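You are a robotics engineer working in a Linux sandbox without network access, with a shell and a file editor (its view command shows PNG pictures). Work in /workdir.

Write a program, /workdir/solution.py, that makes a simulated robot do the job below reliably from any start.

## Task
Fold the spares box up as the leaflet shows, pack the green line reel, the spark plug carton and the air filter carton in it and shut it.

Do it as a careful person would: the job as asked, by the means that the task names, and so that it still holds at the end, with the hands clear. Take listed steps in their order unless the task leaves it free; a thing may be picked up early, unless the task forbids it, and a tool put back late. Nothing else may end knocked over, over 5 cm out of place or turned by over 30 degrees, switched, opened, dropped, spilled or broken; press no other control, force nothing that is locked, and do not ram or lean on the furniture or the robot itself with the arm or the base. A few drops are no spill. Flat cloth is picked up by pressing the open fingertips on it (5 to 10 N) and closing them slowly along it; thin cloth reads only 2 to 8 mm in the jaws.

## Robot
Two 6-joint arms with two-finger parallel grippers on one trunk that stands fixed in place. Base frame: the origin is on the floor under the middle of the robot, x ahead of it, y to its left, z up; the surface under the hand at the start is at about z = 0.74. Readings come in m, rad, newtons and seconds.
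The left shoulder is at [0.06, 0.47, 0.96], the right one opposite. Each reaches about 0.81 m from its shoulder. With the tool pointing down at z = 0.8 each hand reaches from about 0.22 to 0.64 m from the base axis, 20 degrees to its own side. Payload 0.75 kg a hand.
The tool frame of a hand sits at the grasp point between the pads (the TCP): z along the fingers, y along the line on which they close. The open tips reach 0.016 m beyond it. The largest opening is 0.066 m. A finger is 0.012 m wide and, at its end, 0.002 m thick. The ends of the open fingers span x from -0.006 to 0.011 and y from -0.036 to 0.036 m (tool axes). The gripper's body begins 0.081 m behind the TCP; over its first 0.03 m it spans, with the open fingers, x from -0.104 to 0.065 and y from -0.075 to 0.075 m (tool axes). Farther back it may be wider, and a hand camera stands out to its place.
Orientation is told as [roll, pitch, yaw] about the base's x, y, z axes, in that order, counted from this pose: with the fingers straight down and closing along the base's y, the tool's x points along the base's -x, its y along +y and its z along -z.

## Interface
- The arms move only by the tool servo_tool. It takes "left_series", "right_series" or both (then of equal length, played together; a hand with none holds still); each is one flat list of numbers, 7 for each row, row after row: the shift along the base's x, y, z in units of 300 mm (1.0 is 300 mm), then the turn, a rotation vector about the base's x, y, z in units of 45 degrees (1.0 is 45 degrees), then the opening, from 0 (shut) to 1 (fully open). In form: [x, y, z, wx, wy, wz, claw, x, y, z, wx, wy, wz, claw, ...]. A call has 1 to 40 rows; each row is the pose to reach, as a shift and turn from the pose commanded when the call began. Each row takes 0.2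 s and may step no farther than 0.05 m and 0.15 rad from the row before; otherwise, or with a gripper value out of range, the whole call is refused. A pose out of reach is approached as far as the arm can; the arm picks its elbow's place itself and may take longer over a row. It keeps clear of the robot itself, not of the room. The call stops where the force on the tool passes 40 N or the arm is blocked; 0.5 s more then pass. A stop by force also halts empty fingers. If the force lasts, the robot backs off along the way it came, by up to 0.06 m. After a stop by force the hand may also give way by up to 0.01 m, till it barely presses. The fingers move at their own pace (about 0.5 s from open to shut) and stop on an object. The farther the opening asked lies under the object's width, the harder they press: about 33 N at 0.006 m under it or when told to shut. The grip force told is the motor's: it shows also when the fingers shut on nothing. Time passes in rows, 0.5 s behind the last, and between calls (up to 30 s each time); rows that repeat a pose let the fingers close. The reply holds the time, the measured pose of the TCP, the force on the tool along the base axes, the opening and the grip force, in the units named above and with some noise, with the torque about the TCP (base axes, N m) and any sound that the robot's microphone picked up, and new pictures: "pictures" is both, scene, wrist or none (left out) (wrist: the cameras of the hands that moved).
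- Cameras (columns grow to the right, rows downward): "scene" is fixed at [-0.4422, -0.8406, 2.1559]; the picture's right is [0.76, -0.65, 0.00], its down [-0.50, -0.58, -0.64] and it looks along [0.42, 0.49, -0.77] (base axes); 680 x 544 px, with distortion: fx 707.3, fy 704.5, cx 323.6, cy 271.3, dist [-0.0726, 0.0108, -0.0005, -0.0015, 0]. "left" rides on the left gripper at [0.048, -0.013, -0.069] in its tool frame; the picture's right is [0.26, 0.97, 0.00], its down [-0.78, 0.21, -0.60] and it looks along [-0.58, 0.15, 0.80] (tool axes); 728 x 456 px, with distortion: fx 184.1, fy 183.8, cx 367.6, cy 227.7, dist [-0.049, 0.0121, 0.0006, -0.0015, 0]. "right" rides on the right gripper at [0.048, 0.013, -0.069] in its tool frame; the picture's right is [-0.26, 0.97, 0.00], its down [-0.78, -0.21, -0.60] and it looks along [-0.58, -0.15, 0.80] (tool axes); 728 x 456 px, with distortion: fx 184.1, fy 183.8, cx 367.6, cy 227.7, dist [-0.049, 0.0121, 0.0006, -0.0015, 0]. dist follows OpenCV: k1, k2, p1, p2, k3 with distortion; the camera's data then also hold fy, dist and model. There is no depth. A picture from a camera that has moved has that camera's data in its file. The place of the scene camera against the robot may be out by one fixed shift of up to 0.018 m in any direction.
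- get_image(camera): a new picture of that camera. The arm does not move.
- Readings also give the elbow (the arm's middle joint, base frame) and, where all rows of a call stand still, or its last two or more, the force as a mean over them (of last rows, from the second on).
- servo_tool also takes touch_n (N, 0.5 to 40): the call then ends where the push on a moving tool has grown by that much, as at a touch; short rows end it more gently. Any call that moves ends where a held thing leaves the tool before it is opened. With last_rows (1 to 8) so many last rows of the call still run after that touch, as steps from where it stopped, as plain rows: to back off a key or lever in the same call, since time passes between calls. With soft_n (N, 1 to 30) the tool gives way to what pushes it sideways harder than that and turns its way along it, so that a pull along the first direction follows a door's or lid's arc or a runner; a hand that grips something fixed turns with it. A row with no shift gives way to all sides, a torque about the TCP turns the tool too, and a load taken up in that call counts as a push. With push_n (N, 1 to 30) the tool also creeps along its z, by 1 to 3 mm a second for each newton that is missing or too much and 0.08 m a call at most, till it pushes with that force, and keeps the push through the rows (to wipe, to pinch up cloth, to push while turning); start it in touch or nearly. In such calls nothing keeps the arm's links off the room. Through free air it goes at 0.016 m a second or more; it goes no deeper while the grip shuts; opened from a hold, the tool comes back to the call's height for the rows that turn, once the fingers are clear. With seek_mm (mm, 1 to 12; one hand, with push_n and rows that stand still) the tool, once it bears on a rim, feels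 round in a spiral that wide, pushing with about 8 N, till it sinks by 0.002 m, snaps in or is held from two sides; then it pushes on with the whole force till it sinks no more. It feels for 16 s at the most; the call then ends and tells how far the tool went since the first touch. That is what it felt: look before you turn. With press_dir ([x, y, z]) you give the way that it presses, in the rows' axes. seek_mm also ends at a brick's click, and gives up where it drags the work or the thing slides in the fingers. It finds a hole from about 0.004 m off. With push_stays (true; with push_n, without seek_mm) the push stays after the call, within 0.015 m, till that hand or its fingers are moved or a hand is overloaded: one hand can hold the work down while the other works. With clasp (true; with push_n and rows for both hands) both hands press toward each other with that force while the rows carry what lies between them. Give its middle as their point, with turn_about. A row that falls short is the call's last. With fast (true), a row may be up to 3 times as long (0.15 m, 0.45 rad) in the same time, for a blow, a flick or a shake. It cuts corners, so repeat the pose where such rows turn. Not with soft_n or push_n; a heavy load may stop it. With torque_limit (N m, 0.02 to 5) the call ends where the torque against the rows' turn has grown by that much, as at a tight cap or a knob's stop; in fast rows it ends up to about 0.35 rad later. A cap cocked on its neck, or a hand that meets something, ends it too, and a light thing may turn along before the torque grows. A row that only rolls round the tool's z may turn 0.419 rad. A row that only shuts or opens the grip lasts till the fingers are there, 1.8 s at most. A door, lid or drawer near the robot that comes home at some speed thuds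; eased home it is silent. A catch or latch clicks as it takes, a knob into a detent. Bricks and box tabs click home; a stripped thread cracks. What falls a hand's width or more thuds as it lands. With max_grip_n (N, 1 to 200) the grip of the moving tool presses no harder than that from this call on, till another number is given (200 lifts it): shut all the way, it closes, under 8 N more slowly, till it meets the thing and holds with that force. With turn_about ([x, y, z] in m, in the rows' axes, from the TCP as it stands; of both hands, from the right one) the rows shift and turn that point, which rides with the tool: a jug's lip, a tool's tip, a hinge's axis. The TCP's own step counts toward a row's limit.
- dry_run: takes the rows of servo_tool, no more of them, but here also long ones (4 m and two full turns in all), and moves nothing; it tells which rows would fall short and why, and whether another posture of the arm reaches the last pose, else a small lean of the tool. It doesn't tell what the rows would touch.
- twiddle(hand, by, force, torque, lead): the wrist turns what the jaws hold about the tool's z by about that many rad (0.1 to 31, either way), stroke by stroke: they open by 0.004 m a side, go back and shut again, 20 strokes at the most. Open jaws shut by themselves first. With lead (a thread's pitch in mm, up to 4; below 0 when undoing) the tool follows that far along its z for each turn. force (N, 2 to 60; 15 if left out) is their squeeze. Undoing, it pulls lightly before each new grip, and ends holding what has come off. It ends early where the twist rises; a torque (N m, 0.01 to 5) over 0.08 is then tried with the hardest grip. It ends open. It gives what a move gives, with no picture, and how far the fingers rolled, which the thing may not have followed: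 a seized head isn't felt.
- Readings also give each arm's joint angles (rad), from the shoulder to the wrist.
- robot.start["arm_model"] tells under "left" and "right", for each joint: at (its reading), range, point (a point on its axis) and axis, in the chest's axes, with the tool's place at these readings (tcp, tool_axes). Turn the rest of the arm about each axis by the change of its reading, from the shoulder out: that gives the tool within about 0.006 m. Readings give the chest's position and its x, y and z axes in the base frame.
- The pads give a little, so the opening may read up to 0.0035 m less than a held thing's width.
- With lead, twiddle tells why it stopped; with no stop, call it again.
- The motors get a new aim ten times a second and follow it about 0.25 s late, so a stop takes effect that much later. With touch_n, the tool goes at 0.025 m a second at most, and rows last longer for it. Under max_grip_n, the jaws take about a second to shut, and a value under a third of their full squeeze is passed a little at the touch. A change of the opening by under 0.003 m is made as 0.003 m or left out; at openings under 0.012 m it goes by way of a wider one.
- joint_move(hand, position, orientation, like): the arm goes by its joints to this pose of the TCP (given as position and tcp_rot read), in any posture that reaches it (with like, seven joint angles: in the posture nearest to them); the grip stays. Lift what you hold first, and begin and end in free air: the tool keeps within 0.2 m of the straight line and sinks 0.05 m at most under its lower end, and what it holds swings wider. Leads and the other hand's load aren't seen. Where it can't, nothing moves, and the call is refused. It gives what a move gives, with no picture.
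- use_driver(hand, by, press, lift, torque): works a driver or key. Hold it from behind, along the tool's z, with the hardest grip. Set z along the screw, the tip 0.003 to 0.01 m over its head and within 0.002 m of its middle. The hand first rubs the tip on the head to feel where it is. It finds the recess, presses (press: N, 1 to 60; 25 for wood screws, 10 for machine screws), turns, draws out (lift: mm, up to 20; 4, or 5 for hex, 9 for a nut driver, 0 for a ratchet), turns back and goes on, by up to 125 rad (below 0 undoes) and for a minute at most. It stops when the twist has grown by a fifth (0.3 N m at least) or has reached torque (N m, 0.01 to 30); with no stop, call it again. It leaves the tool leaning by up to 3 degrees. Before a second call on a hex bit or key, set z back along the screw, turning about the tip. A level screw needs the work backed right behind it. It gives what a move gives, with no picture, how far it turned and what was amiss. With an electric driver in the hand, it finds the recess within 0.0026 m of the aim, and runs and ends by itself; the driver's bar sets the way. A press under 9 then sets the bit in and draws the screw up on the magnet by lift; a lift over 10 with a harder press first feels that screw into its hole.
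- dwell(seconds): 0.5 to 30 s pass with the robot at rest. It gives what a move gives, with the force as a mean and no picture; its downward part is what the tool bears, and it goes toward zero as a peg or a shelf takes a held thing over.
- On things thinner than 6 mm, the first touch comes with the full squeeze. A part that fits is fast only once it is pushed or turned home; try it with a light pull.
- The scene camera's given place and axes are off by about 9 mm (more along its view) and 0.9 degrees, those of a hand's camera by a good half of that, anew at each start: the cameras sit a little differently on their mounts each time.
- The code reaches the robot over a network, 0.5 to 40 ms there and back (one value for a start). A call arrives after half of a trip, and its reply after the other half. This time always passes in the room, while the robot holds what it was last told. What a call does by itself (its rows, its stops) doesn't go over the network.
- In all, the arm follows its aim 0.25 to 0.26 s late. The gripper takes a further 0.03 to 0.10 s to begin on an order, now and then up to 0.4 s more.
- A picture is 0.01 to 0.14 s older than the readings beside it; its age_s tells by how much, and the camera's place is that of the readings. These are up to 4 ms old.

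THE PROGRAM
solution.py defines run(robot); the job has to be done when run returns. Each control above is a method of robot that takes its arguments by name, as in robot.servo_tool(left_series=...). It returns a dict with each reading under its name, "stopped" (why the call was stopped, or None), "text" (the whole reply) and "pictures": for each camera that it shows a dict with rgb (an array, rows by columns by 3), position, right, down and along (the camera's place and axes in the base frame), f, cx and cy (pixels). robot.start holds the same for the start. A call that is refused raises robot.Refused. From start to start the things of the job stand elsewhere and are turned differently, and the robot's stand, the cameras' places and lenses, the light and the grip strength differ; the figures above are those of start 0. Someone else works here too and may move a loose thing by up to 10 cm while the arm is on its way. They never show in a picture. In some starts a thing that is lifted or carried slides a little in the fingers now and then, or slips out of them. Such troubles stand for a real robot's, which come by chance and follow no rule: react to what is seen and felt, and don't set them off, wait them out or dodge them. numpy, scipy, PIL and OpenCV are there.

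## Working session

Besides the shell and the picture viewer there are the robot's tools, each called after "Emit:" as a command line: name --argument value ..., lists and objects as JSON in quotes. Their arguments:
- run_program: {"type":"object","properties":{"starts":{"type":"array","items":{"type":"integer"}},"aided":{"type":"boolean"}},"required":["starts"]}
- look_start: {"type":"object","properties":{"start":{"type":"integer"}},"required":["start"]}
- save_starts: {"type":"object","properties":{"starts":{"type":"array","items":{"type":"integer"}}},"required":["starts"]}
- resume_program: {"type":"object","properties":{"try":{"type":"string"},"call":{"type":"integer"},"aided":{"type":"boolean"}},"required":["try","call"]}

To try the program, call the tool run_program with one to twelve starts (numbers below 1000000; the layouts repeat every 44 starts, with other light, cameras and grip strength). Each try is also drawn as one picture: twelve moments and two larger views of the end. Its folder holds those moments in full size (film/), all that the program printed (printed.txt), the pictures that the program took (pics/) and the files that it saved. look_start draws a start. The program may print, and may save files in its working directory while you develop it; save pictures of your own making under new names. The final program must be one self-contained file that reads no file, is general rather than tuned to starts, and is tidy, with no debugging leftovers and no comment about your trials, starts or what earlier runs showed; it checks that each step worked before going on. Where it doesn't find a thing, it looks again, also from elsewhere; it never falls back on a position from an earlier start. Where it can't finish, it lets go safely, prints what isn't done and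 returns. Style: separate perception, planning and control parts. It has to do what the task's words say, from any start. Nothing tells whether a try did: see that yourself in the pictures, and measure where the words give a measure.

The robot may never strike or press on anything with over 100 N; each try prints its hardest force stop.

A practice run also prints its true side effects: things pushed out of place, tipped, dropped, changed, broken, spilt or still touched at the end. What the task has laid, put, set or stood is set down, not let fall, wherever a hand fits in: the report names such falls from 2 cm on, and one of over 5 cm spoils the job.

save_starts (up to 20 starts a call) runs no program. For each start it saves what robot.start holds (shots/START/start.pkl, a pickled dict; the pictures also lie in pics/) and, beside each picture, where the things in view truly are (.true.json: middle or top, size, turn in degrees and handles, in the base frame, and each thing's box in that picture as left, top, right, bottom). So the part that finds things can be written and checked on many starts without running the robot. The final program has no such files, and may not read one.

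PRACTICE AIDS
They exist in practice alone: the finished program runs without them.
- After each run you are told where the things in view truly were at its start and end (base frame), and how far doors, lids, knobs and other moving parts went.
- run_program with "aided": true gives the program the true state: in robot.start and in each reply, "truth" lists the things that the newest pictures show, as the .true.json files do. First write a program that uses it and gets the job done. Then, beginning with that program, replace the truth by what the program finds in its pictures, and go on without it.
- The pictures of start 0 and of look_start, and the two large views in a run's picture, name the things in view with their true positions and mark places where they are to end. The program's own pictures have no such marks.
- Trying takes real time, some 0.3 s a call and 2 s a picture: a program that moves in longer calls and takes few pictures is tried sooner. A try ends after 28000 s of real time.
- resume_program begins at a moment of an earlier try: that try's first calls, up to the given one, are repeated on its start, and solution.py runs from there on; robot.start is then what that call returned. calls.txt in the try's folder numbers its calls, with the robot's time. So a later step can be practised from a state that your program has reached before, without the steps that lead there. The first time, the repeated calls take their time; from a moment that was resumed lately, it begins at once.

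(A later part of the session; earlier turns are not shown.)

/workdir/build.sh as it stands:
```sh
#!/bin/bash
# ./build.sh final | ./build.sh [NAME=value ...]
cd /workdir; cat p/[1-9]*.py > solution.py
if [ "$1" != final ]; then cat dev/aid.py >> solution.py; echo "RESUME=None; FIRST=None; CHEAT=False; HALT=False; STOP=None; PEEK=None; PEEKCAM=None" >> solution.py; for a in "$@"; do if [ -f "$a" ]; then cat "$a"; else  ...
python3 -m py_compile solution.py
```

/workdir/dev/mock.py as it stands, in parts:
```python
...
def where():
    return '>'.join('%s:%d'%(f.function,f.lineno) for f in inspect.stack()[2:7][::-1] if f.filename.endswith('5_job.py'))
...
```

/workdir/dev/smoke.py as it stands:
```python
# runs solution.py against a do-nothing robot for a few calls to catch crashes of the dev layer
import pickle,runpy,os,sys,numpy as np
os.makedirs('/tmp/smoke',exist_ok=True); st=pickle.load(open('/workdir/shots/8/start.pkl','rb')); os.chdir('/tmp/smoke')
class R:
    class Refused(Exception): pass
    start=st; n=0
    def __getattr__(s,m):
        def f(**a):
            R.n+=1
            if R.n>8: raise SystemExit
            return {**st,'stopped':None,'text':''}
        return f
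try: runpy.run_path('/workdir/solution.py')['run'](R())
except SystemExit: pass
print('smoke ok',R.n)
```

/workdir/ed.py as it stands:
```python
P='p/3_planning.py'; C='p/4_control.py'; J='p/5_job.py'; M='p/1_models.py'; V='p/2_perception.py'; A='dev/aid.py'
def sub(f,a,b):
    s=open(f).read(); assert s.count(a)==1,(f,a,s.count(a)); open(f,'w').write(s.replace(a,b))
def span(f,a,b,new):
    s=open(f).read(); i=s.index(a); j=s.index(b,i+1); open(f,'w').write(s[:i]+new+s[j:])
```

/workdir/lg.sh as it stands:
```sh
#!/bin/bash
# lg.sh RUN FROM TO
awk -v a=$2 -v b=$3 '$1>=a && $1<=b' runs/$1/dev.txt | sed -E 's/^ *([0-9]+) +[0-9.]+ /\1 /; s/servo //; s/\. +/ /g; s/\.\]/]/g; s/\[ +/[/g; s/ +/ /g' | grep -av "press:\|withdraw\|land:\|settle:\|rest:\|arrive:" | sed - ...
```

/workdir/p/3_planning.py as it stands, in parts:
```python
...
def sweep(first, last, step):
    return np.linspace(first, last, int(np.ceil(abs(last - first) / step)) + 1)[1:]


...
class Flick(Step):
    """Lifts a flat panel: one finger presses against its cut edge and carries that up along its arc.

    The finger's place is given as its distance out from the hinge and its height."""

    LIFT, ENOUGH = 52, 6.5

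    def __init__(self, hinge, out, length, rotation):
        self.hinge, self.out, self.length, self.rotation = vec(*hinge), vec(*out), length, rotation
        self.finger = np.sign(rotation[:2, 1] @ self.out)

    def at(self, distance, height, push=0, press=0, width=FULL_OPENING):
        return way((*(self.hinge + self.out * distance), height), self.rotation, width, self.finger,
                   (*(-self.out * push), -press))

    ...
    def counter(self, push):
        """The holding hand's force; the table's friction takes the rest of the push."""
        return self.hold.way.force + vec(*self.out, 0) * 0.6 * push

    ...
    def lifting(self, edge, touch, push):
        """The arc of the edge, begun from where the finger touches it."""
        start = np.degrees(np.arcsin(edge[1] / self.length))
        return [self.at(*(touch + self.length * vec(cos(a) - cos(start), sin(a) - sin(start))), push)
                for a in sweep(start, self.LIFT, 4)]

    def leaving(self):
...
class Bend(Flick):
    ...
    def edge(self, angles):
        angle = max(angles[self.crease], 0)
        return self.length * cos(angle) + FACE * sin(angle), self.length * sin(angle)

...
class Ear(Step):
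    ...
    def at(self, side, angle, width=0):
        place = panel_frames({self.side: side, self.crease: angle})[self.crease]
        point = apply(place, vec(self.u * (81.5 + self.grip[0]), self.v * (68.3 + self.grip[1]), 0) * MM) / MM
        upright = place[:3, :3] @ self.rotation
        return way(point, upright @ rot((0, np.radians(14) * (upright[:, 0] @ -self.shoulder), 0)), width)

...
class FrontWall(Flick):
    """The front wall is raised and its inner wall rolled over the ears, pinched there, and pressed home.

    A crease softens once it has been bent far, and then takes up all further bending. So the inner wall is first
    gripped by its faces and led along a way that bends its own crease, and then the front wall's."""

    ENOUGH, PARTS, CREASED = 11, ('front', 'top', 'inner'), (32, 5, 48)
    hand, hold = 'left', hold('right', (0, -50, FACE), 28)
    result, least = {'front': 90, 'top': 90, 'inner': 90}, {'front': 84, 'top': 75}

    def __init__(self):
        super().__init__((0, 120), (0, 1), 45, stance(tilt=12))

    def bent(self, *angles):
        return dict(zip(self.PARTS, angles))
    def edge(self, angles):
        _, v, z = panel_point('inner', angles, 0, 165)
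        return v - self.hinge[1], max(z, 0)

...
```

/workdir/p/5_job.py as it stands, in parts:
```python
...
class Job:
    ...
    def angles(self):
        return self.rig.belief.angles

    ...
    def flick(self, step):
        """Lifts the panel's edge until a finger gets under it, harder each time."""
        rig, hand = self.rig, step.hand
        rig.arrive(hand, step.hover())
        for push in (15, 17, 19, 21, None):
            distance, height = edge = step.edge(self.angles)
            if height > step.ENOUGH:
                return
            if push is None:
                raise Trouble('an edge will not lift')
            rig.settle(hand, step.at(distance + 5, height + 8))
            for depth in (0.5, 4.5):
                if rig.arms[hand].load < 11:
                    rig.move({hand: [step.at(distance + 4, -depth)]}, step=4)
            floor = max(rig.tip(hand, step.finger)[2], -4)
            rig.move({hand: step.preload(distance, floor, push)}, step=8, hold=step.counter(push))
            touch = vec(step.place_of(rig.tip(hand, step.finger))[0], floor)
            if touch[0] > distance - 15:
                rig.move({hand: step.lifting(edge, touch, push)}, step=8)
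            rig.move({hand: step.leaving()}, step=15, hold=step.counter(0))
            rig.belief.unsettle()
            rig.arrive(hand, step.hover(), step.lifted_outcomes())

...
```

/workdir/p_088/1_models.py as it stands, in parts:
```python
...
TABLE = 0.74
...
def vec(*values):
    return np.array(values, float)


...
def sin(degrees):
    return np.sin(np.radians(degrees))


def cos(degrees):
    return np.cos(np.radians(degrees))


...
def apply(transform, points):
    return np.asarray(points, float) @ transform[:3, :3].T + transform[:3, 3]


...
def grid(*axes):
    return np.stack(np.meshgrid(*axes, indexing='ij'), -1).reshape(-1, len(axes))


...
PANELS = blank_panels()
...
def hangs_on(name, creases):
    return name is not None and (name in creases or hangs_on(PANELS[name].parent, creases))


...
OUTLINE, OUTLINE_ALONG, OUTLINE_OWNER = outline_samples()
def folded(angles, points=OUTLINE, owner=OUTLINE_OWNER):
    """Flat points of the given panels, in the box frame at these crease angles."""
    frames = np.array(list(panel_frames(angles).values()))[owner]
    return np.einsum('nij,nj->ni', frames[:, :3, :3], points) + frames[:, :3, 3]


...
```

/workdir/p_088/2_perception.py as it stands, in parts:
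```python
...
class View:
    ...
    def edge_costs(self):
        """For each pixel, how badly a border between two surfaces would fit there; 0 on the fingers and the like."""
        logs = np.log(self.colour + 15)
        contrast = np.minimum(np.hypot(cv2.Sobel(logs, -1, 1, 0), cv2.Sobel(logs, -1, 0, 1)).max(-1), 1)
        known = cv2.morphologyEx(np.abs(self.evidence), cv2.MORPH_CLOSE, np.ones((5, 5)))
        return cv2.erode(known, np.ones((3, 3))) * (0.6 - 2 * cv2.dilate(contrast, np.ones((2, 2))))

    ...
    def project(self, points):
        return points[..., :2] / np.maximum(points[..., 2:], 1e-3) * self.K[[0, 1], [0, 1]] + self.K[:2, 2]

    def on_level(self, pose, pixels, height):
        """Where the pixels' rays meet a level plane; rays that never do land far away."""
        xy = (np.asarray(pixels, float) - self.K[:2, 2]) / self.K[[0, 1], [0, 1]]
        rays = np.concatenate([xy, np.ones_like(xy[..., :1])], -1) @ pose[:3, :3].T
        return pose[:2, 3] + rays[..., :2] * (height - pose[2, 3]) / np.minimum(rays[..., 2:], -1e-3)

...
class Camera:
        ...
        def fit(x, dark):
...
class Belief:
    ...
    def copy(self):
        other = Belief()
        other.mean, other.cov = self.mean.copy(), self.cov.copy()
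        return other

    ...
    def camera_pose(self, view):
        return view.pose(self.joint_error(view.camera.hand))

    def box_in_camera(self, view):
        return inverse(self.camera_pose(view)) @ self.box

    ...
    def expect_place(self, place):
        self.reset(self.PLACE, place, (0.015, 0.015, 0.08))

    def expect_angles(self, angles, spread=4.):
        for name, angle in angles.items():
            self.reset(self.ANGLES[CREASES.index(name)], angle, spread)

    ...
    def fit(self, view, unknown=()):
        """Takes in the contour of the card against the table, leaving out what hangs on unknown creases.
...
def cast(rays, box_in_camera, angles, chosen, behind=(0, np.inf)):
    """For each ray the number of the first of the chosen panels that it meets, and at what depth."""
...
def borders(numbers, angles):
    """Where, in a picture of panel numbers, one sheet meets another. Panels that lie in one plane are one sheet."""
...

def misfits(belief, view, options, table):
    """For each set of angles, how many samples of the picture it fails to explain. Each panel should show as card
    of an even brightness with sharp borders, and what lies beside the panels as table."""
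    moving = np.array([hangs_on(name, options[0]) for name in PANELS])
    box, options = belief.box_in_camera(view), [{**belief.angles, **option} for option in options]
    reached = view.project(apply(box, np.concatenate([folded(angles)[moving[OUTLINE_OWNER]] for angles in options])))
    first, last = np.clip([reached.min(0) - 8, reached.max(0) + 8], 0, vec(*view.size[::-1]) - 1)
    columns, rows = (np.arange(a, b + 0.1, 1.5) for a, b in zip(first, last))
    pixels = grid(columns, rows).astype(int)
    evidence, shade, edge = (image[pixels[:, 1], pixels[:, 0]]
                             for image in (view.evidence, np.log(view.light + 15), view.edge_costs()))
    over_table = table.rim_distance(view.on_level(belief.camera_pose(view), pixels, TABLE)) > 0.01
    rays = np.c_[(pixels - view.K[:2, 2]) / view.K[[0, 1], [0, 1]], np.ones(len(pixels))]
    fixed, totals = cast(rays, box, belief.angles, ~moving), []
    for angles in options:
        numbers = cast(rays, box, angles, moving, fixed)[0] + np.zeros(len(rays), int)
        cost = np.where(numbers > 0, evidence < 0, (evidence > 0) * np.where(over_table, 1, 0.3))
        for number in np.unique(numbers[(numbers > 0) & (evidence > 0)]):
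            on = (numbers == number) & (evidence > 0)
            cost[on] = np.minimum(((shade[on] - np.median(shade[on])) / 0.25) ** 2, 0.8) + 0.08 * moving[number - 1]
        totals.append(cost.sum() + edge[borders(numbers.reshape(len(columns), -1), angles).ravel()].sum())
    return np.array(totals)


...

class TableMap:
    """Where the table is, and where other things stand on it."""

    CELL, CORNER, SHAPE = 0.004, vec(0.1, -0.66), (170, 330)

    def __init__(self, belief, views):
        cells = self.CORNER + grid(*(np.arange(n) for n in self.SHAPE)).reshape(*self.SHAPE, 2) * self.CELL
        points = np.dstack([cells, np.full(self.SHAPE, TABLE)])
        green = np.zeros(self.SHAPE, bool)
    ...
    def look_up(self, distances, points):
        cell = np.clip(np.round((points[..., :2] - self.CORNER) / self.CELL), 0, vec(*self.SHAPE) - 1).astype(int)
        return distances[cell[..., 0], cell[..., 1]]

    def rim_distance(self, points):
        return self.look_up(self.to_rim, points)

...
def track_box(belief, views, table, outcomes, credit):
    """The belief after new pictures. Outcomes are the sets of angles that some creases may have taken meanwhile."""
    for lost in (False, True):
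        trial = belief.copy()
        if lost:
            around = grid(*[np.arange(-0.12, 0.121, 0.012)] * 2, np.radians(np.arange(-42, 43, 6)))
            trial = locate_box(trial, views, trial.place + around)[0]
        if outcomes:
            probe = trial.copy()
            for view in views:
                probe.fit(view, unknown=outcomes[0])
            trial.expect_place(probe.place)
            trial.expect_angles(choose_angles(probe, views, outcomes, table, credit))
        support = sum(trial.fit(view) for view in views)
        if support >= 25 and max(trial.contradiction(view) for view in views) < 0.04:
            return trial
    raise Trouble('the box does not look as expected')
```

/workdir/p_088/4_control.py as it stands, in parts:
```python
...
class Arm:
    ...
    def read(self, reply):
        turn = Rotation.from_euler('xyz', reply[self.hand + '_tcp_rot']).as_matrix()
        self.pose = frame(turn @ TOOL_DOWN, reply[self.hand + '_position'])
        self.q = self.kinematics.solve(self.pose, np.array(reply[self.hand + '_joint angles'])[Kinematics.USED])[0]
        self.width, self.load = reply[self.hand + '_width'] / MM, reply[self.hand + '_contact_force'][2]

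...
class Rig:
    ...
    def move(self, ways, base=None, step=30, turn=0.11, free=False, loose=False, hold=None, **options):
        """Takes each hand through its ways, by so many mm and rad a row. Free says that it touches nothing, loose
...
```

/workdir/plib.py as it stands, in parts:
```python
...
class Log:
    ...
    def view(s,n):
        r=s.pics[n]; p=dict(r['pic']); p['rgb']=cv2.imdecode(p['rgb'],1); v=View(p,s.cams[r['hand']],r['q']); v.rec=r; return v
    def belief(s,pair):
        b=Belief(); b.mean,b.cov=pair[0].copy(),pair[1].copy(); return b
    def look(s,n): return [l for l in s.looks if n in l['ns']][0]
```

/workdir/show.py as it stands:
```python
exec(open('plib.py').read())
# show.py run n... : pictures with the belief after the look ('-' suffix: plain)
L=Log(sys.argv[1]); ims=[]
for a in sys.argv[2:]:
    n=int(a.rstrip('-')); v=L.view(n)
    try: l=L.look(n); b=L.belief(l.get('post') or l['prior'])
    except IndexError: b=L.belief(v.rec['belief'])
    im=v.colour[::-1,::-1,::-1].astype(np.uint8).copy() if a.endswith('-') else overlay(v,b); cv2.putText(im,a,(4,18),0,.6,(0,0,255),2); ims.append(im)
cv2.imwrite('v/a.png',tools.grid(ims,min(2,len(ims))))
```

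```bash
cd /workdir; for d in runs/08[0-7]_* runs/07[0-9]_*; do [ -f $d/dev.txt ] || continue; awk '/== folding the front 0/{f=1} /== folding the far back/{f=0} f' $d/dev.txt | grep -a "flick:\|crease_front:" | grep -a "top=\|inner=\|front=" | sed -E 's/.*\] +//' | sed -E 's/[A-Z]+=-?[0-9]+ ?//g; s/front=/f/; s/inner=/i/; s/top=/t/' | head -8 | tr '\n' '|' | awk -v d=$d '{print substr(d,6), $0}'; done
```

```text
080_s2x i19 t51|i4 t22|
080_start11 i30 t3|
080_start14 i76 t12|i36 t2|
080_start2 i19 t51|i4 t22|
080_start4 i74 t10|i36 t1|
081_start2 i27 t3|i23|i36 t10|i64 t7|i95 t5|i86 t10 f12|i61 f38|i40 t7 f63|
082_start2 t82 f6|i8 t93 f4|i6 t80 f23|i-1 t61 f50|i-3 t56 f58| 268  448.0 dwell nt:1871>crease_front:1863>dwell:1428  f58|i1 t66 f29|
084_start2 i5|i13 t32 f2|i20 t34 f-0|i59 t24|i69 t33 f5|i53 f22|i28 t26 f56|i23 t23 f64|
086_start17 t18 i62|t5 i28|f4 t8 i36|f67 t6|f34 i48|
086_start20 t1 i25|t2|f1 t8 i38|f67 t4|f34 i49|
086_start24 t17 i57|t4 i26|f1 t9 i37|f61 t7 i42|f31 t5 i49|
086_start29 i25|t2 i26|f3 t7 i37|f63 t4 i42| 246  407.4 dwell nt:1875>crease_front:1867>dwell:1432  f64|f32 t3 i49|
086_start36 i23 t2|t2|i36 t8 f1|i47 t6 f56|t4 f28|
086_start9 f20 t23 i16|f5 t8 i5|f2 t6 i4|f4|f-0 t0 i-0|f4 t5 i2|f-0 t9 i6|f26 t21 i14|
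087_start20 t5 i18|f1 t8 i20|f2 t12 i31|f64 t9 i36| 252  409.1 dwell nt:2014>crease_front:2004>dwell:1536  f64|f33 i47|
087_start24 t13 i63|t1 i29|f1 t2|f4 t5 i38|f64 t4 i43| 263  424.6 dwell nt:2014>crease_front:2004>dwell:1536  f64|f32 t2 i50|
087_start26 t15 i63|t3 i29|f1 t4|f2 t6 i38|f61 t6 i44| 353  572.1 dwell nt:2014>crease_front:2004>dwell:1536  f62|f31 t4 i49|
087_start29 f1 t15 i64|f-0 t3 i30|f1 t4|f2 t6 i38|f59 i46| 243  394.2 dwell nt:2014>crease_front:2004>dwell:1536  f60|f30 t4 i49|
087_start33 i69 t12|i32 t1|f1 t2|f3 i40 t4|f66 i42 t3| 263  450.6 dwell nt:2014>crease_front:2004>dwell:1536  f67 i40|f34 i50|
087_start41 i21 t59|i6 t26|f1 i7 t27|i12 t33|f52 i26 t32| 234  381.4 dwell nt:2014>crease_front:2004>dwell:1536  f53|f26 i34 t27|
070_start8 i71 t19 f4|i33 t5 f1|
076_start14 i71 t15 f1|i33 t2|
076_start2 i73 t16 f2|i34 t3 f0|
076_start4 i28 t26 f22|i11 t9 f6|
077_start4 i38 t21 f20|i16 t6 f5|
079_start4 i3 t4 f4|i18 t16 f-0|i66 t13|i82 f5|i40 t3 f1|
```

```bash
cd /workdir; python3 - <<'E'
from ed import *
sub(P,"    LIFT, ENOUGH = 52, 6.5\n","    LIFT, ENOUGH, THRUST = 52, 6.5, 0\n")
sub(P,"""        return [self.at(*(touch + self.length * vec(cos(a) - cos(start), sin(a) - sin(start))), push)
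                for a in sweep(start, self.LIFT, 4)]
""","""        arc = sweep(start, self.LIFT, 4)
        thrusts = max(self.THRUST - push, 0) * np.interp(arc, (4, 16, 40, 52), (0, 1, 1, 0))
        return [self.at(*(touch + self.length * vec(cos(a) - cos(start), sin(a) - sin(start))), push + thrust,
                        (push + thrust) * sin(a) * thrust / 12) for a, thrust in zip(arc, thrusts)]
""")
sub(P,"    ENOUGH, PARTS, CREASED = 11, ","    ENOUGH, THRUST, PARTS, CREASED = 11, 27, ")
sub(J,"rig.move({hand: step.lifting(edge, touch, push)}, step=8)","rig.move({hand: step.lifting(edge, touch, push)}, step=8, hold=step.counter(max(push, step.THRUST)))")
E
grep -a "==" runs/080_start2/dev.txt | head; cat runs/084_start2/printed.txt | head; ./build.sh "RESUME='087_start41'" "STOP='back ear'" HALT=True "PEEK=r'flick:\d+$'" && python3 dev/smoke.py
```

```text
   0    0.0 == finding the box and the spares 0
  10    7.4 == making room for the box 0
  72  111.1 == folding the far side 0
 122  193.9 == folding the near side 0
 153  254.7 == folding the far front ear 0
 190  318.7 == folding the near front ear 0
 211  363.0 == folding the front 0
 245  419.2 == folding the front 1
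 272  460.3 == folding the front 2
 297  500.9 == folding the front 3
resumed ('folding the front', 0) 363.0 390.6
240 off [ 7. -4. -1.] inner 20/4 top 6/22
263 off [ 7. -5. -1.] inner 55/39 top 5/23
281 heard click, click
293 front@236 87s 0.352 -0.014 2 inner=90 top=89 NFE=90 front=89 NS=89 FFE=90 FS=89
293 END t=489 pics=8
resumed ('finding the box and the spares', 0) 0 0.0Traceback (most recent call last):
  File "/workdir/dev/smoke.py", line 13, in <module>
    try: runpy.run_path('/workdir/solution.py')['run'](R())
         ~~~~~~~~~~~~~~~~~~~~~~~~~~~~~~~~~~~~~~~~~~~~~^^^^^
  File "/workdir/solution.py", line 2232, in run
    restore(job,S)
    ~~~~~~~^^^^^^^
  File "/workdir/solution.py", line 2222, in restore
    r.belief.mean,r.belief.cov=S['belief']; r.table=TableMap.__new__(TableMap); r.table.__dict__.update(S['table']); job.room=Room(r.table,{h:a.kinematics for h,a in r.arms.items()})
                                                                                ~~~~~~~~~~~~~~~~~~~~~~~^^^^^^^^^^^^
TypeError: 'NoneType' object is not iterable
```

Emit:
resume_program --try "087_start41" --call 205 --aided true

```text
start 41: the program ran to its end; ended at 370 s after 31 calls; force stops 0; side effects: spares box is still touched; picture: runs/088_start41/film.png
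truly, at the start (base frame, m): spares box middle [0.333, -0.122, 0.741], turned 174.0 degrees; green line reel middle [0.235, 0.107, 0.749], turned -84.0 degrees; spares box inside top [0.333, -0.123, 0.743], turned 174.0 degrees; spark plug carton middle [0.3, 0.1, 0.749], turned -94.0 degrees; air filter carton middle [0.441, 0.15, 0.748], turned -98.0 degrees; spares box left side middle [0.437, -0.132, 0.741], turned to 0.0 degrees (shut 90.0, open 0.0); spares box leaflet middle [0.587, -0.162, 0.873], turned -92.0 degrees; spares box left back ear middle [0.428, -0.225, 0.741], turned to 0.0 degrees (shut 90.0, open 0.0); spares box back wall middle [0.324, -0.215, 0.741], turned to -0.0 degrees (shut 90.0, open 0.0); spares box left front ear middle [0.446, -0.035, 0.741], turned to -0.0 degrees (shut 90.0, open 0.0); spares box front wall middle [0.343, -0.028, 0.741], turned to -0.0 degrees (shut 90.0, open 0.0); spares box wall top middle [0.345, -0.002, 0.741], turned to -0.0 degrees (shut 90.0, open 0.0); spares box right side middle [0.23, -0.111, 0.741], turned to 0.0 degrees (shut 90.0, open 0.0); spares box inner wall middle [0.348, 0.023, 0.741], turned to 0.0 degrees (shut 90.0, open 0.0); spares box left lid wing middle [0.409, -0.316, 0.741], turned to 0.0 degrees (shut 90.0, open 0.0); spares box lid middle [0.315, -0.304, 0.741], turned to -0.0 degrees (shut 90.0, open 0.0)
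truly, at the end (base frame, m): spares box middle [0.378, 0.02, 0.741], turned 170.0 degrees; green line reel middle [0.332, 0.332, 0.749], turned -84.0 degrees; spares box inside top [0.377, 0.018, 0.743], turned 170.0 degrees; spark plug carton middle [0.263, 0.331, 0.749], turned -94.0 degrees; air filter carton middle [0.393, 0.33, 0.748], turned -99.0 degrees; spares box inner wall middle [0.402, 0.163, 0.743], turned to 0.4 degrees (shut 90.0, open 0.0); spares box wall top middle [0.398, 0.138, 0.742], turned to 0.5 degrees (shut 90.0, open 0.0); spares box back wall middle [0.362, -0.073, 0.741], turned to 0.0 degrees (shut 90.0, open 0.0); spares box front wall middle [0.394, 0.113, 0.742], turned to 0.9 degrees (shut 90.0, open 0.0); spares box right side middle [0.294, 0.034, 0.764], turned to 82.3 degrees (shut 90.0, open 0.0); spares box left side middle [0.461, 0.005, 0.764], turned to 83.1 degrees (shut 90.0, open 0.0); spares box right back ear middle [0.277, -0.058, 0.763], turned to -4.2 degrees (shut 90.0, open 0.0); spares box left front ear middle [0.445, 0.079, 0.767], turned to 86.0 degrees (shut 90.0, open 0.0); spares box left back ear middle [0.448, -0.087, 0.763], turned to -6.8 degrees (shut 90.0, open 0.0); spares box right front ear middle [0.334, 0.098, 0.768], turned to 87.3 degrees (shut 90.0, open 0.0); spares box lid middle [0.347, -0.161, 0.741], turned to -0.0 degrees (shut 90.0, open 0.0)
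truly, parts that move: spares box left side turns from 90 (shut) to 0 (open) degrees: 0 at the start, 0 to 143.7 on the way, 83.1 at the end; spares box left back ear turns from 90 (shut) to 0 (open) degrees: 0 at the start, -20.9 to 0 on the way, -6.8 at the end; spares box back wall turns from 90 (shut) to 0 (open) degrees: -0 at the start, -0 to 0.1 on the way, 0 at the end; spares box left front ear turns from 90 (shut) to 0 (open) degrees: -0 at the start, -20.9 to 149.7 on the way, 86 at the end; spares box front wall turns from 90 (shut) to 0 (open) degrees: -0 at the start, -0 to 0.9 on the way, 0.9 at the end; spares box wall top turns from 90 (shut) to 0 (open) degrees: -0 at the start, -0.1 to 0.5 on the way, 0.5 at the end; spares box right side turns from 90 (shut) to 0 (open) degrees: 0 at the start, 0 to 142 on the way, 82.3 at the end; spares box inner wall turns from 90 (shut) to 0 (open) degrees: 0 at the start, 0 to 0.4 on the way, 0.4 at the end
resumed ('folding the front', 0) 333.4 333.4
229 off [ 1. 15.  1.] inner 38/0
236 TROUBLE ding the front 0 the inner wall is not between the fingers fold:1940>roll_front:2016>crease_front:2004
236 front@205 36s 0.378 0.020 -10 
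236 END t=370 pics=9
```

```bash
cd /workdir; ./lg.sh 088_start41 205 240 | cut -c1-170; ls runs/088_start41/; python3 show.py 088 229 229-
```

```text
205 == folding the front 0
207 look r (0.388, 0.038, -10.0, 0) err [-5.6 2.9 -0.2] 
215 look l (0.389, 0.04, -10.0, 0) err [-3.4 0.7 -0.6] 
218 crease_front:1998>flick:1963 l n3 w65.8 F[-1 0 2] tip[1 136 6] 
219 peek (0.389, 0.04, -10.0, 0) 
220 crease_front:1998>flick:1963 l n2 w65.8 F[-4 3 7] tip[1 136 5] 
221 peek (0.389, 0.04, -10.0, 0) 
222 crease_front:1998>flick:1965 l n11 w66.1 F[-0 14 0] tip[1 131 5] r n11 w59.6 F[-1 -9 15] tip[-2 -46 5] 
223 peek (0.389, 0.04, -10.0, 0) 
224 crease_front:1998>flick:1968 l n20 w65.8 F[-1 0 -2] tip[-15 80 44] r n20 w59.9 F[-0 -5 5] tip[-14 -39 6] front=1
225 peek (0.378, 0.02, -10.0, 0) 
226 crease_front:1998>flick:1969 l n7 w65.8 F[-1 2 -2] tip[-1 133 70] r n7 w59.9 F[3 5 19] tip[-13 -39 5] 
227 peek (0.378, 0.02, -10.0, 0) 
229 look l (0.378, 0.02, -10.0, 0) err [1.2 14.7 0.9] front 3/1 top 12/0 inner 38/0
229 off [1 15 1] inner 38/0
231 look l (0.378, 0.02, -10.0, 0) err [-1.3 15.1 0.4] top 12/0 inner 39/0
235 roll_front:2016>crease_front:2002 l n7 w30.5 F[1 -0 2] tip[2 137 19] 
236 crease_front:2003>set_fingers:1611 l n3 w0.0 F[-1 -0 1] tip[3 138 18] 
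236 TROUBLE ding the front 0 the inner wall is not between the fingers fold:1940>roll_front:2016>crease_front:2004
236 front@205 36s 0.378 0.020 -10 
236 END t=370 pics=9
calls.txt
dev.txt
film
film.png
looks.pkl
peek219_left.jpg
peek221_left.jpg
peek223_right.jpg
peek225_right.jpg
peek227_right.jpg
pics
printed.txt
snaps.pkl
solution.py
```

View /workdir/v/a.png

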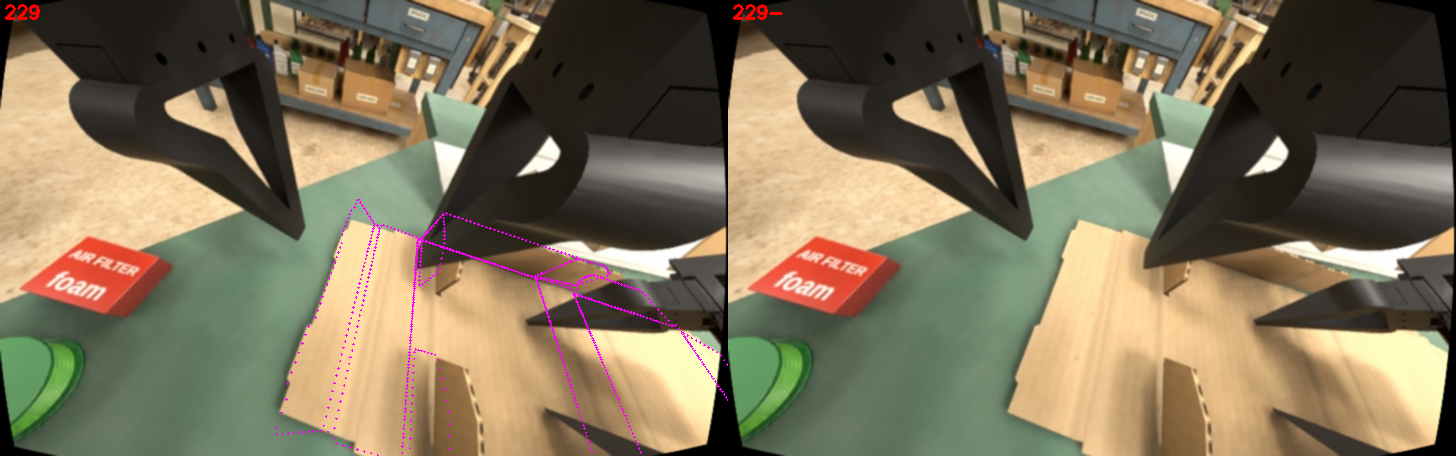

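```bash
cd /workdir; cp p_088/3_planning.py p_088/5_job.py p/; ./lg.sh 087_start41 573 602 | cut -c1-150;  ./lg.sh 087_start20 440 456 | cut -c1-150; python3 show.py 087_start41 593 593- && cp v/a.png v/b.png; python3 show.py 087_start20 443 444 && python3 -c "
import cv2,numpy as np
cv2.imwrite('v/a.png',np.vstack([cv2.imread('v/b.png'),cv2.imread('v/a.png')]))"
```

```text
573 look lr (0.352, 0.036, 1.0, 0) err [-4.3 0.4 -0.1] NFE 85/90 NW 96/96
573 near wing@483 125s 0.352 0.036 1 NW=96
573 == folding the flap 0
575 look l (0.352, 0.036, 1.0, 0) err [-5.1 -0.1 -0.1] 
583 look r (0.352, 0.033, 1.0, 0) err [-3.5 2.9 0.3] 
587 bend:1973>flick:1961 r n3 w66.1 F[-6 -7 9] tip[-1 -258 7] 
588 bend:1973>flick:1961 r n1 w66.1 F[-12 -11 26] tip[-0 -258 8] 
589 bend:1973>flick:1963 l n9 w59.9 F[1 8 17] tip[-2 -138 6] r n9 w66.1 F[-0 -12 0] tip[4 -250 8] 
590 bend:1973>flick:1966 r n14 w66.1 F[-2 -2 1] tip[-1 -208 48] flap=43
591 bend:1973>flick:1967 l n7 w59.6 F[5 -10 16] tip[-3 -137 4] r n7 w66.1 F[1 -1 -3] tip[3 -252 70] flap=39
593 look r (0.348, 0.036, 3.0, 0) err [7 6.1 -2.7] flap -0/39
593 off [7 6 -3] flap -0/39
597 bend:1973>flick:1961 r n3 w66.1 F[-1 -1 1] tip[0 -257 8] 
598 bend:1973>flick:1961 r n1 w66.1 F[-5 -6 12] tip[0 -256 7] 
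599 bend:1973>flick:1963 l n10 w59.6 F[4 4 14] tip[-6 -143 6] r n10 w66.1 F[0 -1 -3] tip[-9 -230 10] flap=57
600 bend:1973>flick:1967 l n6 w59.6 F[2 -6 22] tip[-7 -143 5] r n6 w66.1 F[0 -0 -3] tip[-1 -253 72] flap=39
602 look r (0.348, 0.037, 3.0, 0) err [8.2 6.4 -3.1] flap -0/39
602 off [8 6 -3] flap -0/39
444 look lr (0.356, 0.007, 3.0, 0) err [-1.6 2 -0.4] top 94/91 back 41/46 lid 18/30 NFE 85/90
444 back@418 60s 0.356 0.007 3 back=46 lid=30
444 == packing the green line reel 0
448 LOST (0.356, 0.007, 3.0, 0) [0.4 0 0 ] NFE 85/90 lid 18/30 back 41/46
448 TROUBLE reen line reel 0 the box does not look as expected pack:2072>look:1543>track_box:2175>track_box:791
448 green line ree@444 3s 0.356 0.007 3 
452 == packing the green line reel 1
456 look lr (0.356, 0.007, 3.0, 0) err [-1.6 -0.5 -0.3] top 98/91 inner 93/88 lid 20/30 NFE 85/90
```

View /workdir/v/a.png

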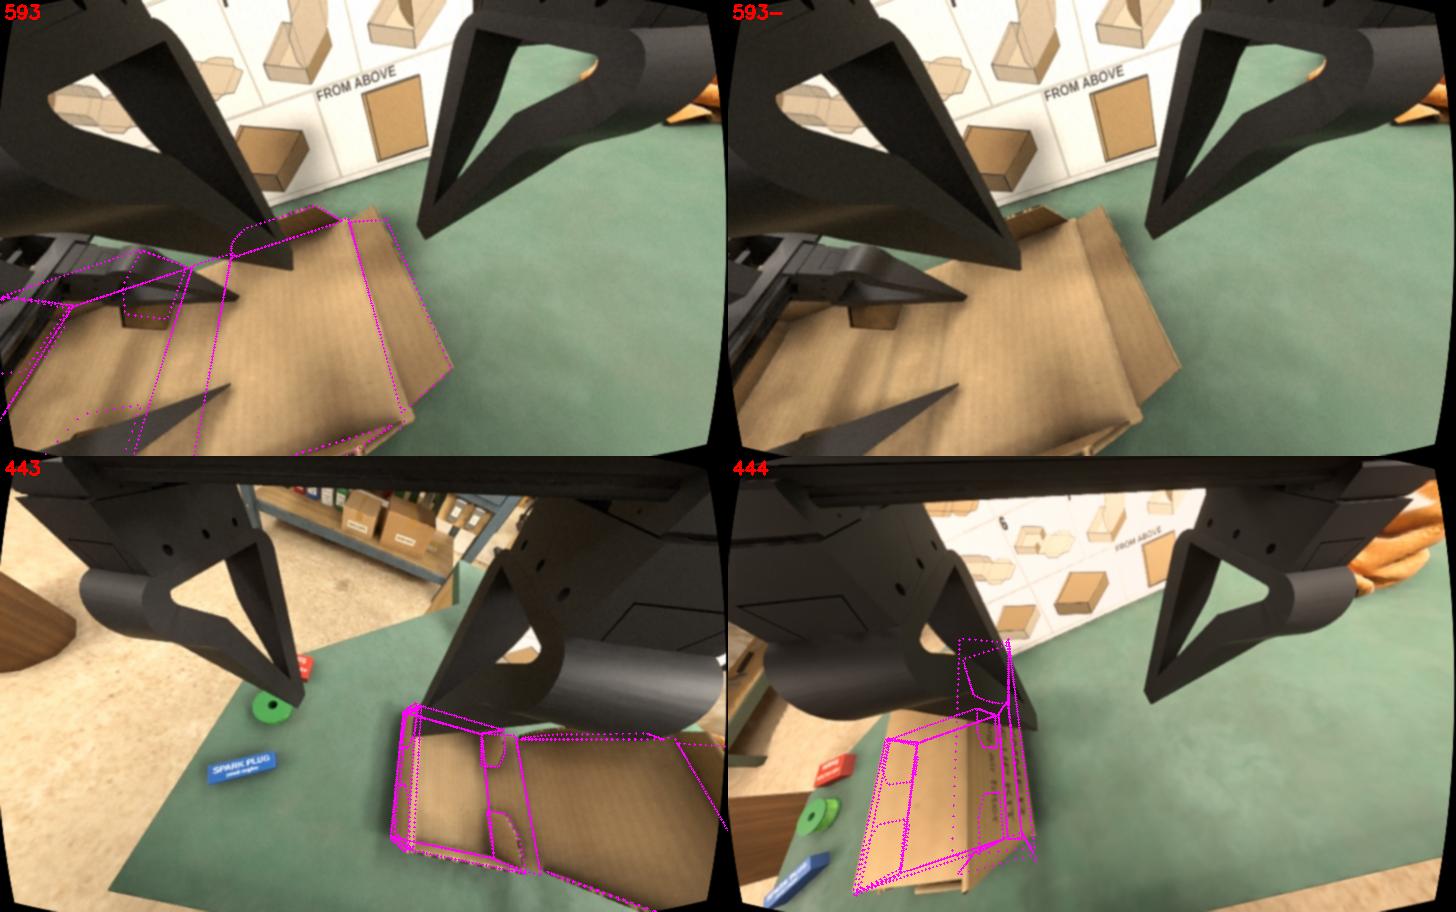

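```bash
cd /workdir; cat > t50.py <<'E'
exec(open('plib.py').read())
import collections
# errors of logged looks with outcomes, by task and kind
R=collections.defaultdict(list)
for d in sorted(sum((glob.glob('runs/%s*'%a) for a in sys.argv[1:]),[])):
    L=Log(d[5:])
    for l in L.looks:
        if not l['outcomes'] or 'post' not in l: continue
        b=L.belief(l['post']); o=l['outcomes'][0]; kind='flick' if sum(o.values())<1 else 'check'
        ks=[k for k in o if 'ear' not in k or 'ear' in l['task']]
        R[l['task'][-14:],kind].append((d[-2:],sum(b.angles[k] for k in ks),sum(l['ang'][k] for k in ks)))
for k,v in R.items(): print(k,' '.join('%.0f/%.0f'%(b,t) if k[1]=='flick' else '%.0f'%(b-t) for d,b,t in v))
E
python3 t50.py 086 087; python3 - <<'E'
exec(open('/workdir/plib.py').read())
L=Log('087_start20'); l=L.look(444); b=L.belief(l['prior']); V=[L.view(n) for n in l['ns']]; O=l['outcomes']
p=b.copy()
for v in V: p.fit(v,unknown=O[0])
print(p.place,{k:round(a) for k,a in p.angles.items()}); print({k:round(a) for k,a in l['ang'].items()})
M=[misfits(p,v,O,L.table) for v in V]; T=M[0]+M[1]
for i in [0,*np.argsort(T)[:5]]: print(O[i],round(M[0][i]),round(M[1][i]))
b.expect_place(p.place); b.expect_angles(O[0])
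for v in V: print(b.fit(v),b.angles['back'],b.angles['lid'],b.angles['flap'])
E
```

```text
('g the far side', 'flick') 15/17 24/23 20/15 19/17 19/20 19/15 23/21 20/17 22/20 16/15 27/23 22/20
('g the far side', 'check') -0 0 1 0 0 -0 1 1 0 1 -0 1
(' the near side', 'flick') 27/31 11/10 36/37 37/40 39/36 34/37 39/37 38/35 40/40 11/12 39/42 39/39
(' the near side', 'check') 0 2 1 1 0 1 0 1 1 1 1 -0
(' far front ear', 'check') 1 0 1 1 0 1 1 1 1 0 0 -0
('near front ear', 'check') -1 -1 -1 -1 -0 -1 -1 -1 -1 -1 0 -2
('ding the front', 'flick') 31/33 23/26 30/30 23/25 34/25 19/18 23/22 22/23 27/30 28/31 30/32 30/33 32/32
('ding the front', 'check') 5 1 7 2 1 -10 3 -10 3 -9 3 7 -2 26 2 -6 1 3 3 23 2 2 2 1 2 0 1 1 3 2 1
('e far back ear', 'check') 1 30 1 2 1 0 1 1 1 0 0
(' near back ear', 'check') -1 -0 -1 -0 -1 -1 -0 -1 -1 -1 -1
('g the far wing', 'flick') 8/7 36/37 19/22 26/28 23/24 20/23 26/26 23/22 20/20 1/2 42/43 24/25 1/7 46/48
('g the far wing', 'check') 0 0 -0 1 -1 0 0 -0 -0 -0 0
(' the near wing', 'flick') 33/33 36/36 11/2 41/40 11/0 43/42 35/35 39/37 37/35 37/36 39/37 36/36 1/0 40/38
(' the near wing', 'check') -0 17 4 4 18 1 1 1 -1 -0 -1 -0 -1 2 -1 0
('lding the flap', 'flick') 38/38 28/41 43/43 44/44 46/44 41/42 43/43 43/42 39/38 41/40 -0/39 -0/39 -1/39 -0/39
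('lding the flap', 'check') -1 1 -28 -28 2 -1 0 1 -0 0 2 0 2 1
('lding the back', 'check') 9 -4 -0 2 1 -18 0 1 1 0 1
('utting the box', 'check') 1 -4 2 -1 -1 -0 1 -6 1 -4 -0 -5 1 -4 1 -5 1 -5 1 -4 2 -4
[0.4 0.  0. ] {'front': 90, 'top': 94, 'inner': 90, 'back': 1, 'lid': 23, 'flap': 65, 'far side': 93, 'far front ear': 86, 'far back ear': 93, 'far wing': 97, 'near side': 91, 'near front ear': 85, 'near back ear': 93, 'near wing': 97}
{'near side': 90, 'near front ear': 90, 'near back ear': 93, 'front': 89, 'top': 91, 'back': 46, 'inner': 88, 'far side': 92, 'near wing': 97, 'far front ear': 90, 'lid': 30, 'far back ear': 92, 'far wing': 96, 'flap': 64}
{'back': 46, 'lid': 29} 6826 12648
{'back': 40, 'lid': 18} 6866 9479
{'back': 32, 'lid': 42} 6681 9799
{'back': 32, 'lid': 30} 6726 9886
{'back': 48, 'lid': 6} 6882 9832
{'back': 24, 'lid': 42} 6708 10141
189 45.657489177473465 29.069562283562153 65.24090705271465
116 46.30522153714613 30.425576267761038 65.0487676826028
```

```bash
cd /workdir; cat t48.py; cat > t51.py <<'E'
exec(open('plib.py').read())
L=Log(sys.argv[1]); n=int(sys.argv[2]); l=L.look(n); b=L.belief(l['prior']); V=[L.view(k) for k in l['ns']]; O=l['outcomes']; p=b.copy()
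for v in V: p.fit(v,unknown=O[0])
v=L.view(n); T=sum(misfits(p,w,O,L.table) for w in V); ims=[]
for o in ({k:l['ang'][k] for k in O[0]},O[np.argmin(T)]):
    px=grid(np.arange(728),np.arange(456)); rays=np.c_[(px-v.K[:2,2])/v.K[[0,1],[0,1]],np.ones(len(px))]
    N=cast(rays,p.box_in_camera(v),{**p.angles,**o},np.ones(15,bool))[0].reshape(728,456).T; E=v.evidence; sh=np.log(v.light+15); C=np.where(N>0,E<0,(E>0)*.3).astype(float)
    for k in np.unique(N[(N>0)&(E>0)]): on=(N==k)&(E>0); C[on]=np.minimum(((sh[on]-np.median(sh[on]))/.25)**2,.8)
    im=(v.colour[...,::-1]*.6).astype(np.uint8); im[...,2]=np.maximum(im[...,2],(C*255).astype(np.uint8)); im[borders(N,{**p.angles,**o})]=(255,255,0); ims.append(im[::-1,::-1]); print(o)
cv2.imwrite('v/a.png',tools.grid(ims,2))
E
python3 t51.py 087_start20 444
```

```text
exec(open('plib.py').read())
from multiprocessing import Pool
cv2.setNumThreads(1)
STEPS={'folding the '+s.name:s for s in FOLDS}; STEPS['shutting the box']=Shut()
def work(run):
    L=Log(run); out=[]; n=0
    for l in L.looks:
        if not l['outcomes']: continue
        s=STEPS[l['task']]; views=[L.view(k) for k in l['ns']]; check=bool(l['more'][0] and l['more'][0][0]>100)
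        if len(views)==1 and l['outcomes'][0].get('front',0)>10: continue
        O=s.lifted_outcomes() if len(views)==1 else s.outcomes()
        try: b=track_box(L.belief(l['prior']),views,L.table,O,300 if check else 50)
        except Trouble: out.append('%s %s LOST'%(run,l['ns'])); continue
        n+=1; bad=[k for k in l['fresh'] if k in O[0] and abs(b.angles[k]-l['ang'][k])>7]
        if bad: out.append('%s %s %s '%(run,l['ns'],'check' if check else '')+' '.join('%s %.0f/%.0f'%(k,b.angles[k],l['ang'][k]) for k in O[0]))
    return out
if __name__=='__main__':
    with Pool(2) as P: print('\n'.join(sum(P.map(work,[d[5:] for p in sys.argv[1:] for d in sorted(glob.glob('runs/%s*start*'%p))],1),[])))
{'back': 46.4, 'lid': 30.1}
{'back': 40, 'lid': 18}
```

View /workdir/v/a.png

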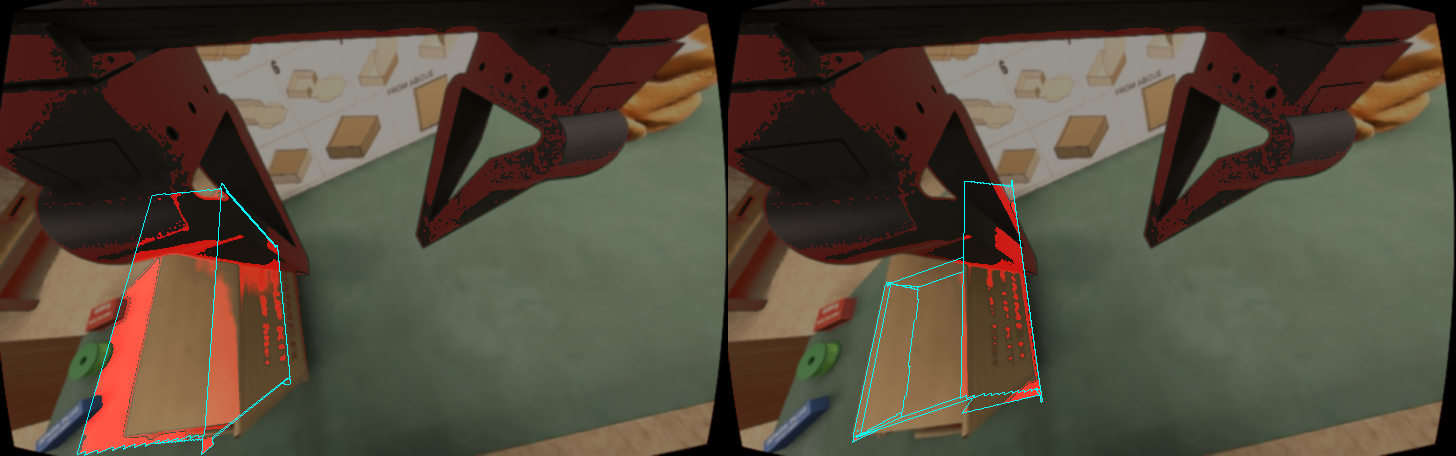

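```bash
cd /workdir; (time python3 t48.py 086 087 088) 2>&1 | grep -v "^$\|user\|sys"; python3 - <<'E'
from ed import *
span(V,"def misfits(belief, view, options, table):","class TableMap:",'''class Patch:
    """The part of a picture in which some creases' panels may show, sampled on a grid."""

    def __init__(self, belief, view, options, table):
        self.view, self.moving = view, np.array([hangs_on(name, options[0]) for name in PANELS])
        reached = np.concatenate([folded({**belief.angles, **option})[self.moving[OUTLINE_OWNER]] for option in options])
        reached = view.project(apply(belief.box_in_camera(view), reached))
        first, last = np.clip([reached.min(0) - 8, reached.max(0) + 8], 0, vec(*view.size[::-1]) - 1)
        columns, rows = (np.arange(a, b + 0.1, 1.5) for a, b in zip(first, last))
        pixels, self.shape = grid(columns, rows).astype(int), (len(columns), len(rows))
        self.evidence, self.shade, self.edge = (image[pixels[:, 1], pixels[:, 0]] for image in (
            view.evidence, np.log(view.light + 15), view.edge_costs()))
        self.over_table = table.rim_distance(view.on_level(belief.camera_pose(view), pixels, TABLE)) > 0.01
        self.rays = np.c_[(pixels - view.K[:2, 2]) / view.K[[0, 1], [0, 1]], np.ones(len(pixels))]

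    def misfits(self, belief, options=({},)):
        """For each set of angles, how many samples it fails to explain. Each panel should show as card of an even
        brightness with sharp borders, and what lies beside the panels as table."""
        box, card, totals = belief.box_in_camera(self.view), self.evidence > 0, []
        fixed = cast(self.rays, box, belief.angles, ~self.moving)
        for angles in ({**belief.angles, **option} for option in options):
            numbers = cast(self.rays, box, angles, self.moving, fixed)[0]
            cost = np.where(numbers > 0, self.evidence < 0, card * np.where(self.over_table, 1, 0.3))
            for number in np.unique(numbers[(numbers > 0) & card]):
                on = (numbers == number) & card
                unevenness = (self.shade[on] - np.median(self.shade[on])) / 0.25
                cost[on] = np.minimum(unevenness ** 2, 0.8) + 0.08 * self.moving[number - 1]
            totals.append(cost.sum() + self.edge[borders(numbers.reshape(self.shape), angles).ravel()].sum())
        return np.array(totals)


def distinct(options, count=5):
    """The first few sets of angles that differ much from each other."""
    chosen = []
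    for option in options:
        if all(max(abs(angle - other.get(name, angle)) for name, angle in option.items()) > 10 for other in chosen):
            chosen.append(option)
    return chosen[:count]


def best_outcome(belief, views, options, table, credit):
    """The belief with that set of crease angles which explains the pictures best, and its support.

    The sets are ranked with the box placed by its other panels alone; the best ones are then fitted in full.
    The first set has some credit."""
    probe = belief.copy()
    probe.expect_angles(options[0])
    for view in views:
        probe.fit(view, unknown=options[0])
    patches = [Patch(probe, view, options, table) for view in views]
    ranking = np.argsort(sum(patch.misfits(probe, options) for patch in patches))
    results = []
    for option in [options[0]] + distinct([options[k] for k in ranking]):
        trial = belief.copy()
        trial.expect_place(probe.place)
        trial.expect_angles(option)
        support = sum(trial.fit(view) for view in views)
        results.append((sum(patch.misfits(trial)[0] for patch in patches) - credit * (not results), trial, support))
    return min(results, key=lambda result: result[0])[1:]


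''')
span(V,"        if outcomes:\n            probe","        if support >= 25",'''        if outcomes:
            trial, support = best_outcome(trial, views, outcomes, table, credit)
        else:
            support = sum(trial.fit(view) for view in views)
''')
E
(time python3 t48.py 086 087 088) 2>&1 | grep -v "^$\|user\|sys"
```

```text
multiprocessing.pool.RemoteTraceback: 
"""
Traceback (most recent call last):
  File "/workdir/t48.py", line 12, in work
    try: b=track_box(L.belief(l['prior']),views,L.table,O,300 if check else 50)
           ~~~~~~~~~^^^^^^^^^^^^^^^^^^^^^^^^^^^^^^^^^^^^^^^^^^^^^^^^^^^^^^^^^^^
  File "/workdir/p/2_perception.py", line 494, in track_box
    trial.expect_angles(choose_angles(probe, views, outcomes, table, credit))
                        ~~~~~~~~~~~~~^^^^^^^^^^^^^^^^^^^^^^^^^^^^^^^^^^^^^^^
  File "/workdir/p/2_perception.py", line 376, in choose_angles
    totals = sum(misfits(belief, view, options, table) for view in views)
  File "/workdir/p/2_perception.py", line 376, in <genexpr>
    totals = sum(misfits(belief, view, options, table) for view in views)
                 ~~~~~~~^^^^^^^^^^^^^^^^^^^^^^^^^^^^^^
  File "/workdir/p/2_perception.py", line 361, in misfits
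    over_table = table.rim_distance(view.on_level(belief.camera_pose(view), pixels, TABLE)) > 0.01
                 ~~~~~~~~~~~~~~~~~~^^^^^^^^^^^^^^^^^^^^^^^^^^^^^^^^^^^^^^^^^^^^^^^^^^^^^^^^
  File "/workdir/p/2_perception.py", line 424, in rim_distance
    return self.look_up(self.to_rim, points)
           ~~~~~~~~~~~~^^^^^^^^^^^^^^^^^^^^^
  File "/workdir/p/2_perception.py", line 421, in look_up
    return distances[cell[..., 0], cell[..., 1]]
           ~~~~~~~~~^^^^^^^^^^^^^^^^^^^^^^^^^^^^
IndexError: index 300 is out of bounds for axis 1 with size 300
"""
The above exception was the direct cause of the following exception:
Traceback (most recent call last):
  File "/workdir/t48.py", line 18, in <module>
IndexError: index 300 is out of bounds for axis 1 with size 300
real	1m18.522s
multiprocessing.pool.RemoteTraceback: 
"""
Traceback (most recent call last):
  File "/workdir/t48.py", line 12, in work
    try: b=track_box(L.belief(l['prior']),views,L.table,O,300 if check else 50)
           ~~~~~~~~~^^^^^^^^^^^^^^^^^^^^^^^^^^^^^^^^^^^^^^^^^^^^^^^^^^^^^^^^^^^
  File "/workdir/p/2_perception.py", line 520, in track_box
    trial, support = best_outcome(trial, views, outcomes, table, credit)
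                     ~~~~~~~~~~~~^^^^^^^^^^^^^^^^^^^^^^^^^^^^^^^^^^^^^^^
  File "/workdir/p/2_perception.py", line 399, in best_outcome
    patches = [Patch(probe, view, options, table) for view in views]
               ~~~~~^^^^^^^^^^^^^^^^^^^^^^^^^^^^^
  File "/workdir/p/2_perception.py", line 362, in __init__
    self.over_table = table.rim_distance(view.on_level(belief.camera_pose(view), pixels, TABLE)) > 0.01
                      ~~~~~~~~~~~~~~~~~~^^^^^^^^^^^^^^^^^^^^^^^^^^^^^^^^^^^^^^^^^^^^^^^^^^^^^^^^
  File "/workdir/p/2_perception.py", line 454, in rim_distance
    return self.look_up(self.to_rim, points)
           ~~~~~~~~~~~~^^^^^^^^^^^^^^^^^^^^^
  File "/workdir/p/2_perception.py", line 451, in look_up
    return distances[cell[..., 0], cell[..., 1]]
           ~~~~~~~~~^^^^^^^^^^^^^^^^^^^^^^^^^^^^
IndexError: index 300 is out of bounds for axis 1 with size 300
"""
The above exception was the direct cause of the following exception:
Traceback (most recent call last):
  File "/workdir/t48.py", line 18, in <module>
IndexError: index 300 is out of bounds for axis 1 with size 300
real	3m51.778s
```

```bash
cd /workdir; python3 - <<'E'
from ed import *
sub(V,"0, vec(*self.SHAPE) - 1).astype(int)","0, vec(*distances.shape) - 1).astype(int)")
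E
(time python3 t48.py 086 087 088) 2>&1 | grep -v "^$\|user\|sys"
```

```text
086_start17 [193]  near side 38/31
086_start17 [508]  flap 27/38
086_start17 [636, 637]  back 40/46 lid 37/28
086_start20 [144]  near side 0/10
086_start29 [115]  far side 0/17
086_start29 [257, 258]  front 32/32 top 9/3 inner 42/49
086_start36 [653, 654] check back 89/88 lid 87/95
086_start9 [134]  far side 0/15
086_start9 [273, 274]  front -1/4 top -3/6 inner 28/4
086_start9 [301, 302]  front -3/3 top -2/5 inner 30/2
086_start9 [359, 360] check front 90/89 top 90/83 inner 90/96
086_start9 [502]  flap 33/44
087_start20 [243]  front -1/0 top 3/5 inner 25/18
087_start24 [435]  flap 31/43
087_start26 [474]  near wing 46/36
087_start26 [502]  flap 34/42
087_start29 [145]  near side 1/12
087_start33 [353]  far wing 33/25
087_start41 [225]  front 2/-0 top 6/26 inner 24/6
087_start41 [296, 297]  front 43/48 top 21/4 inner 61/73
087_start41 [335, 336] check front 43/52 top 47/37 inner 68/74
087_start41 [343, 344]  front 43/52 top 46/37 inner 69/74
087_start41 [620]  flap 31/39
real	4m50.762s
```

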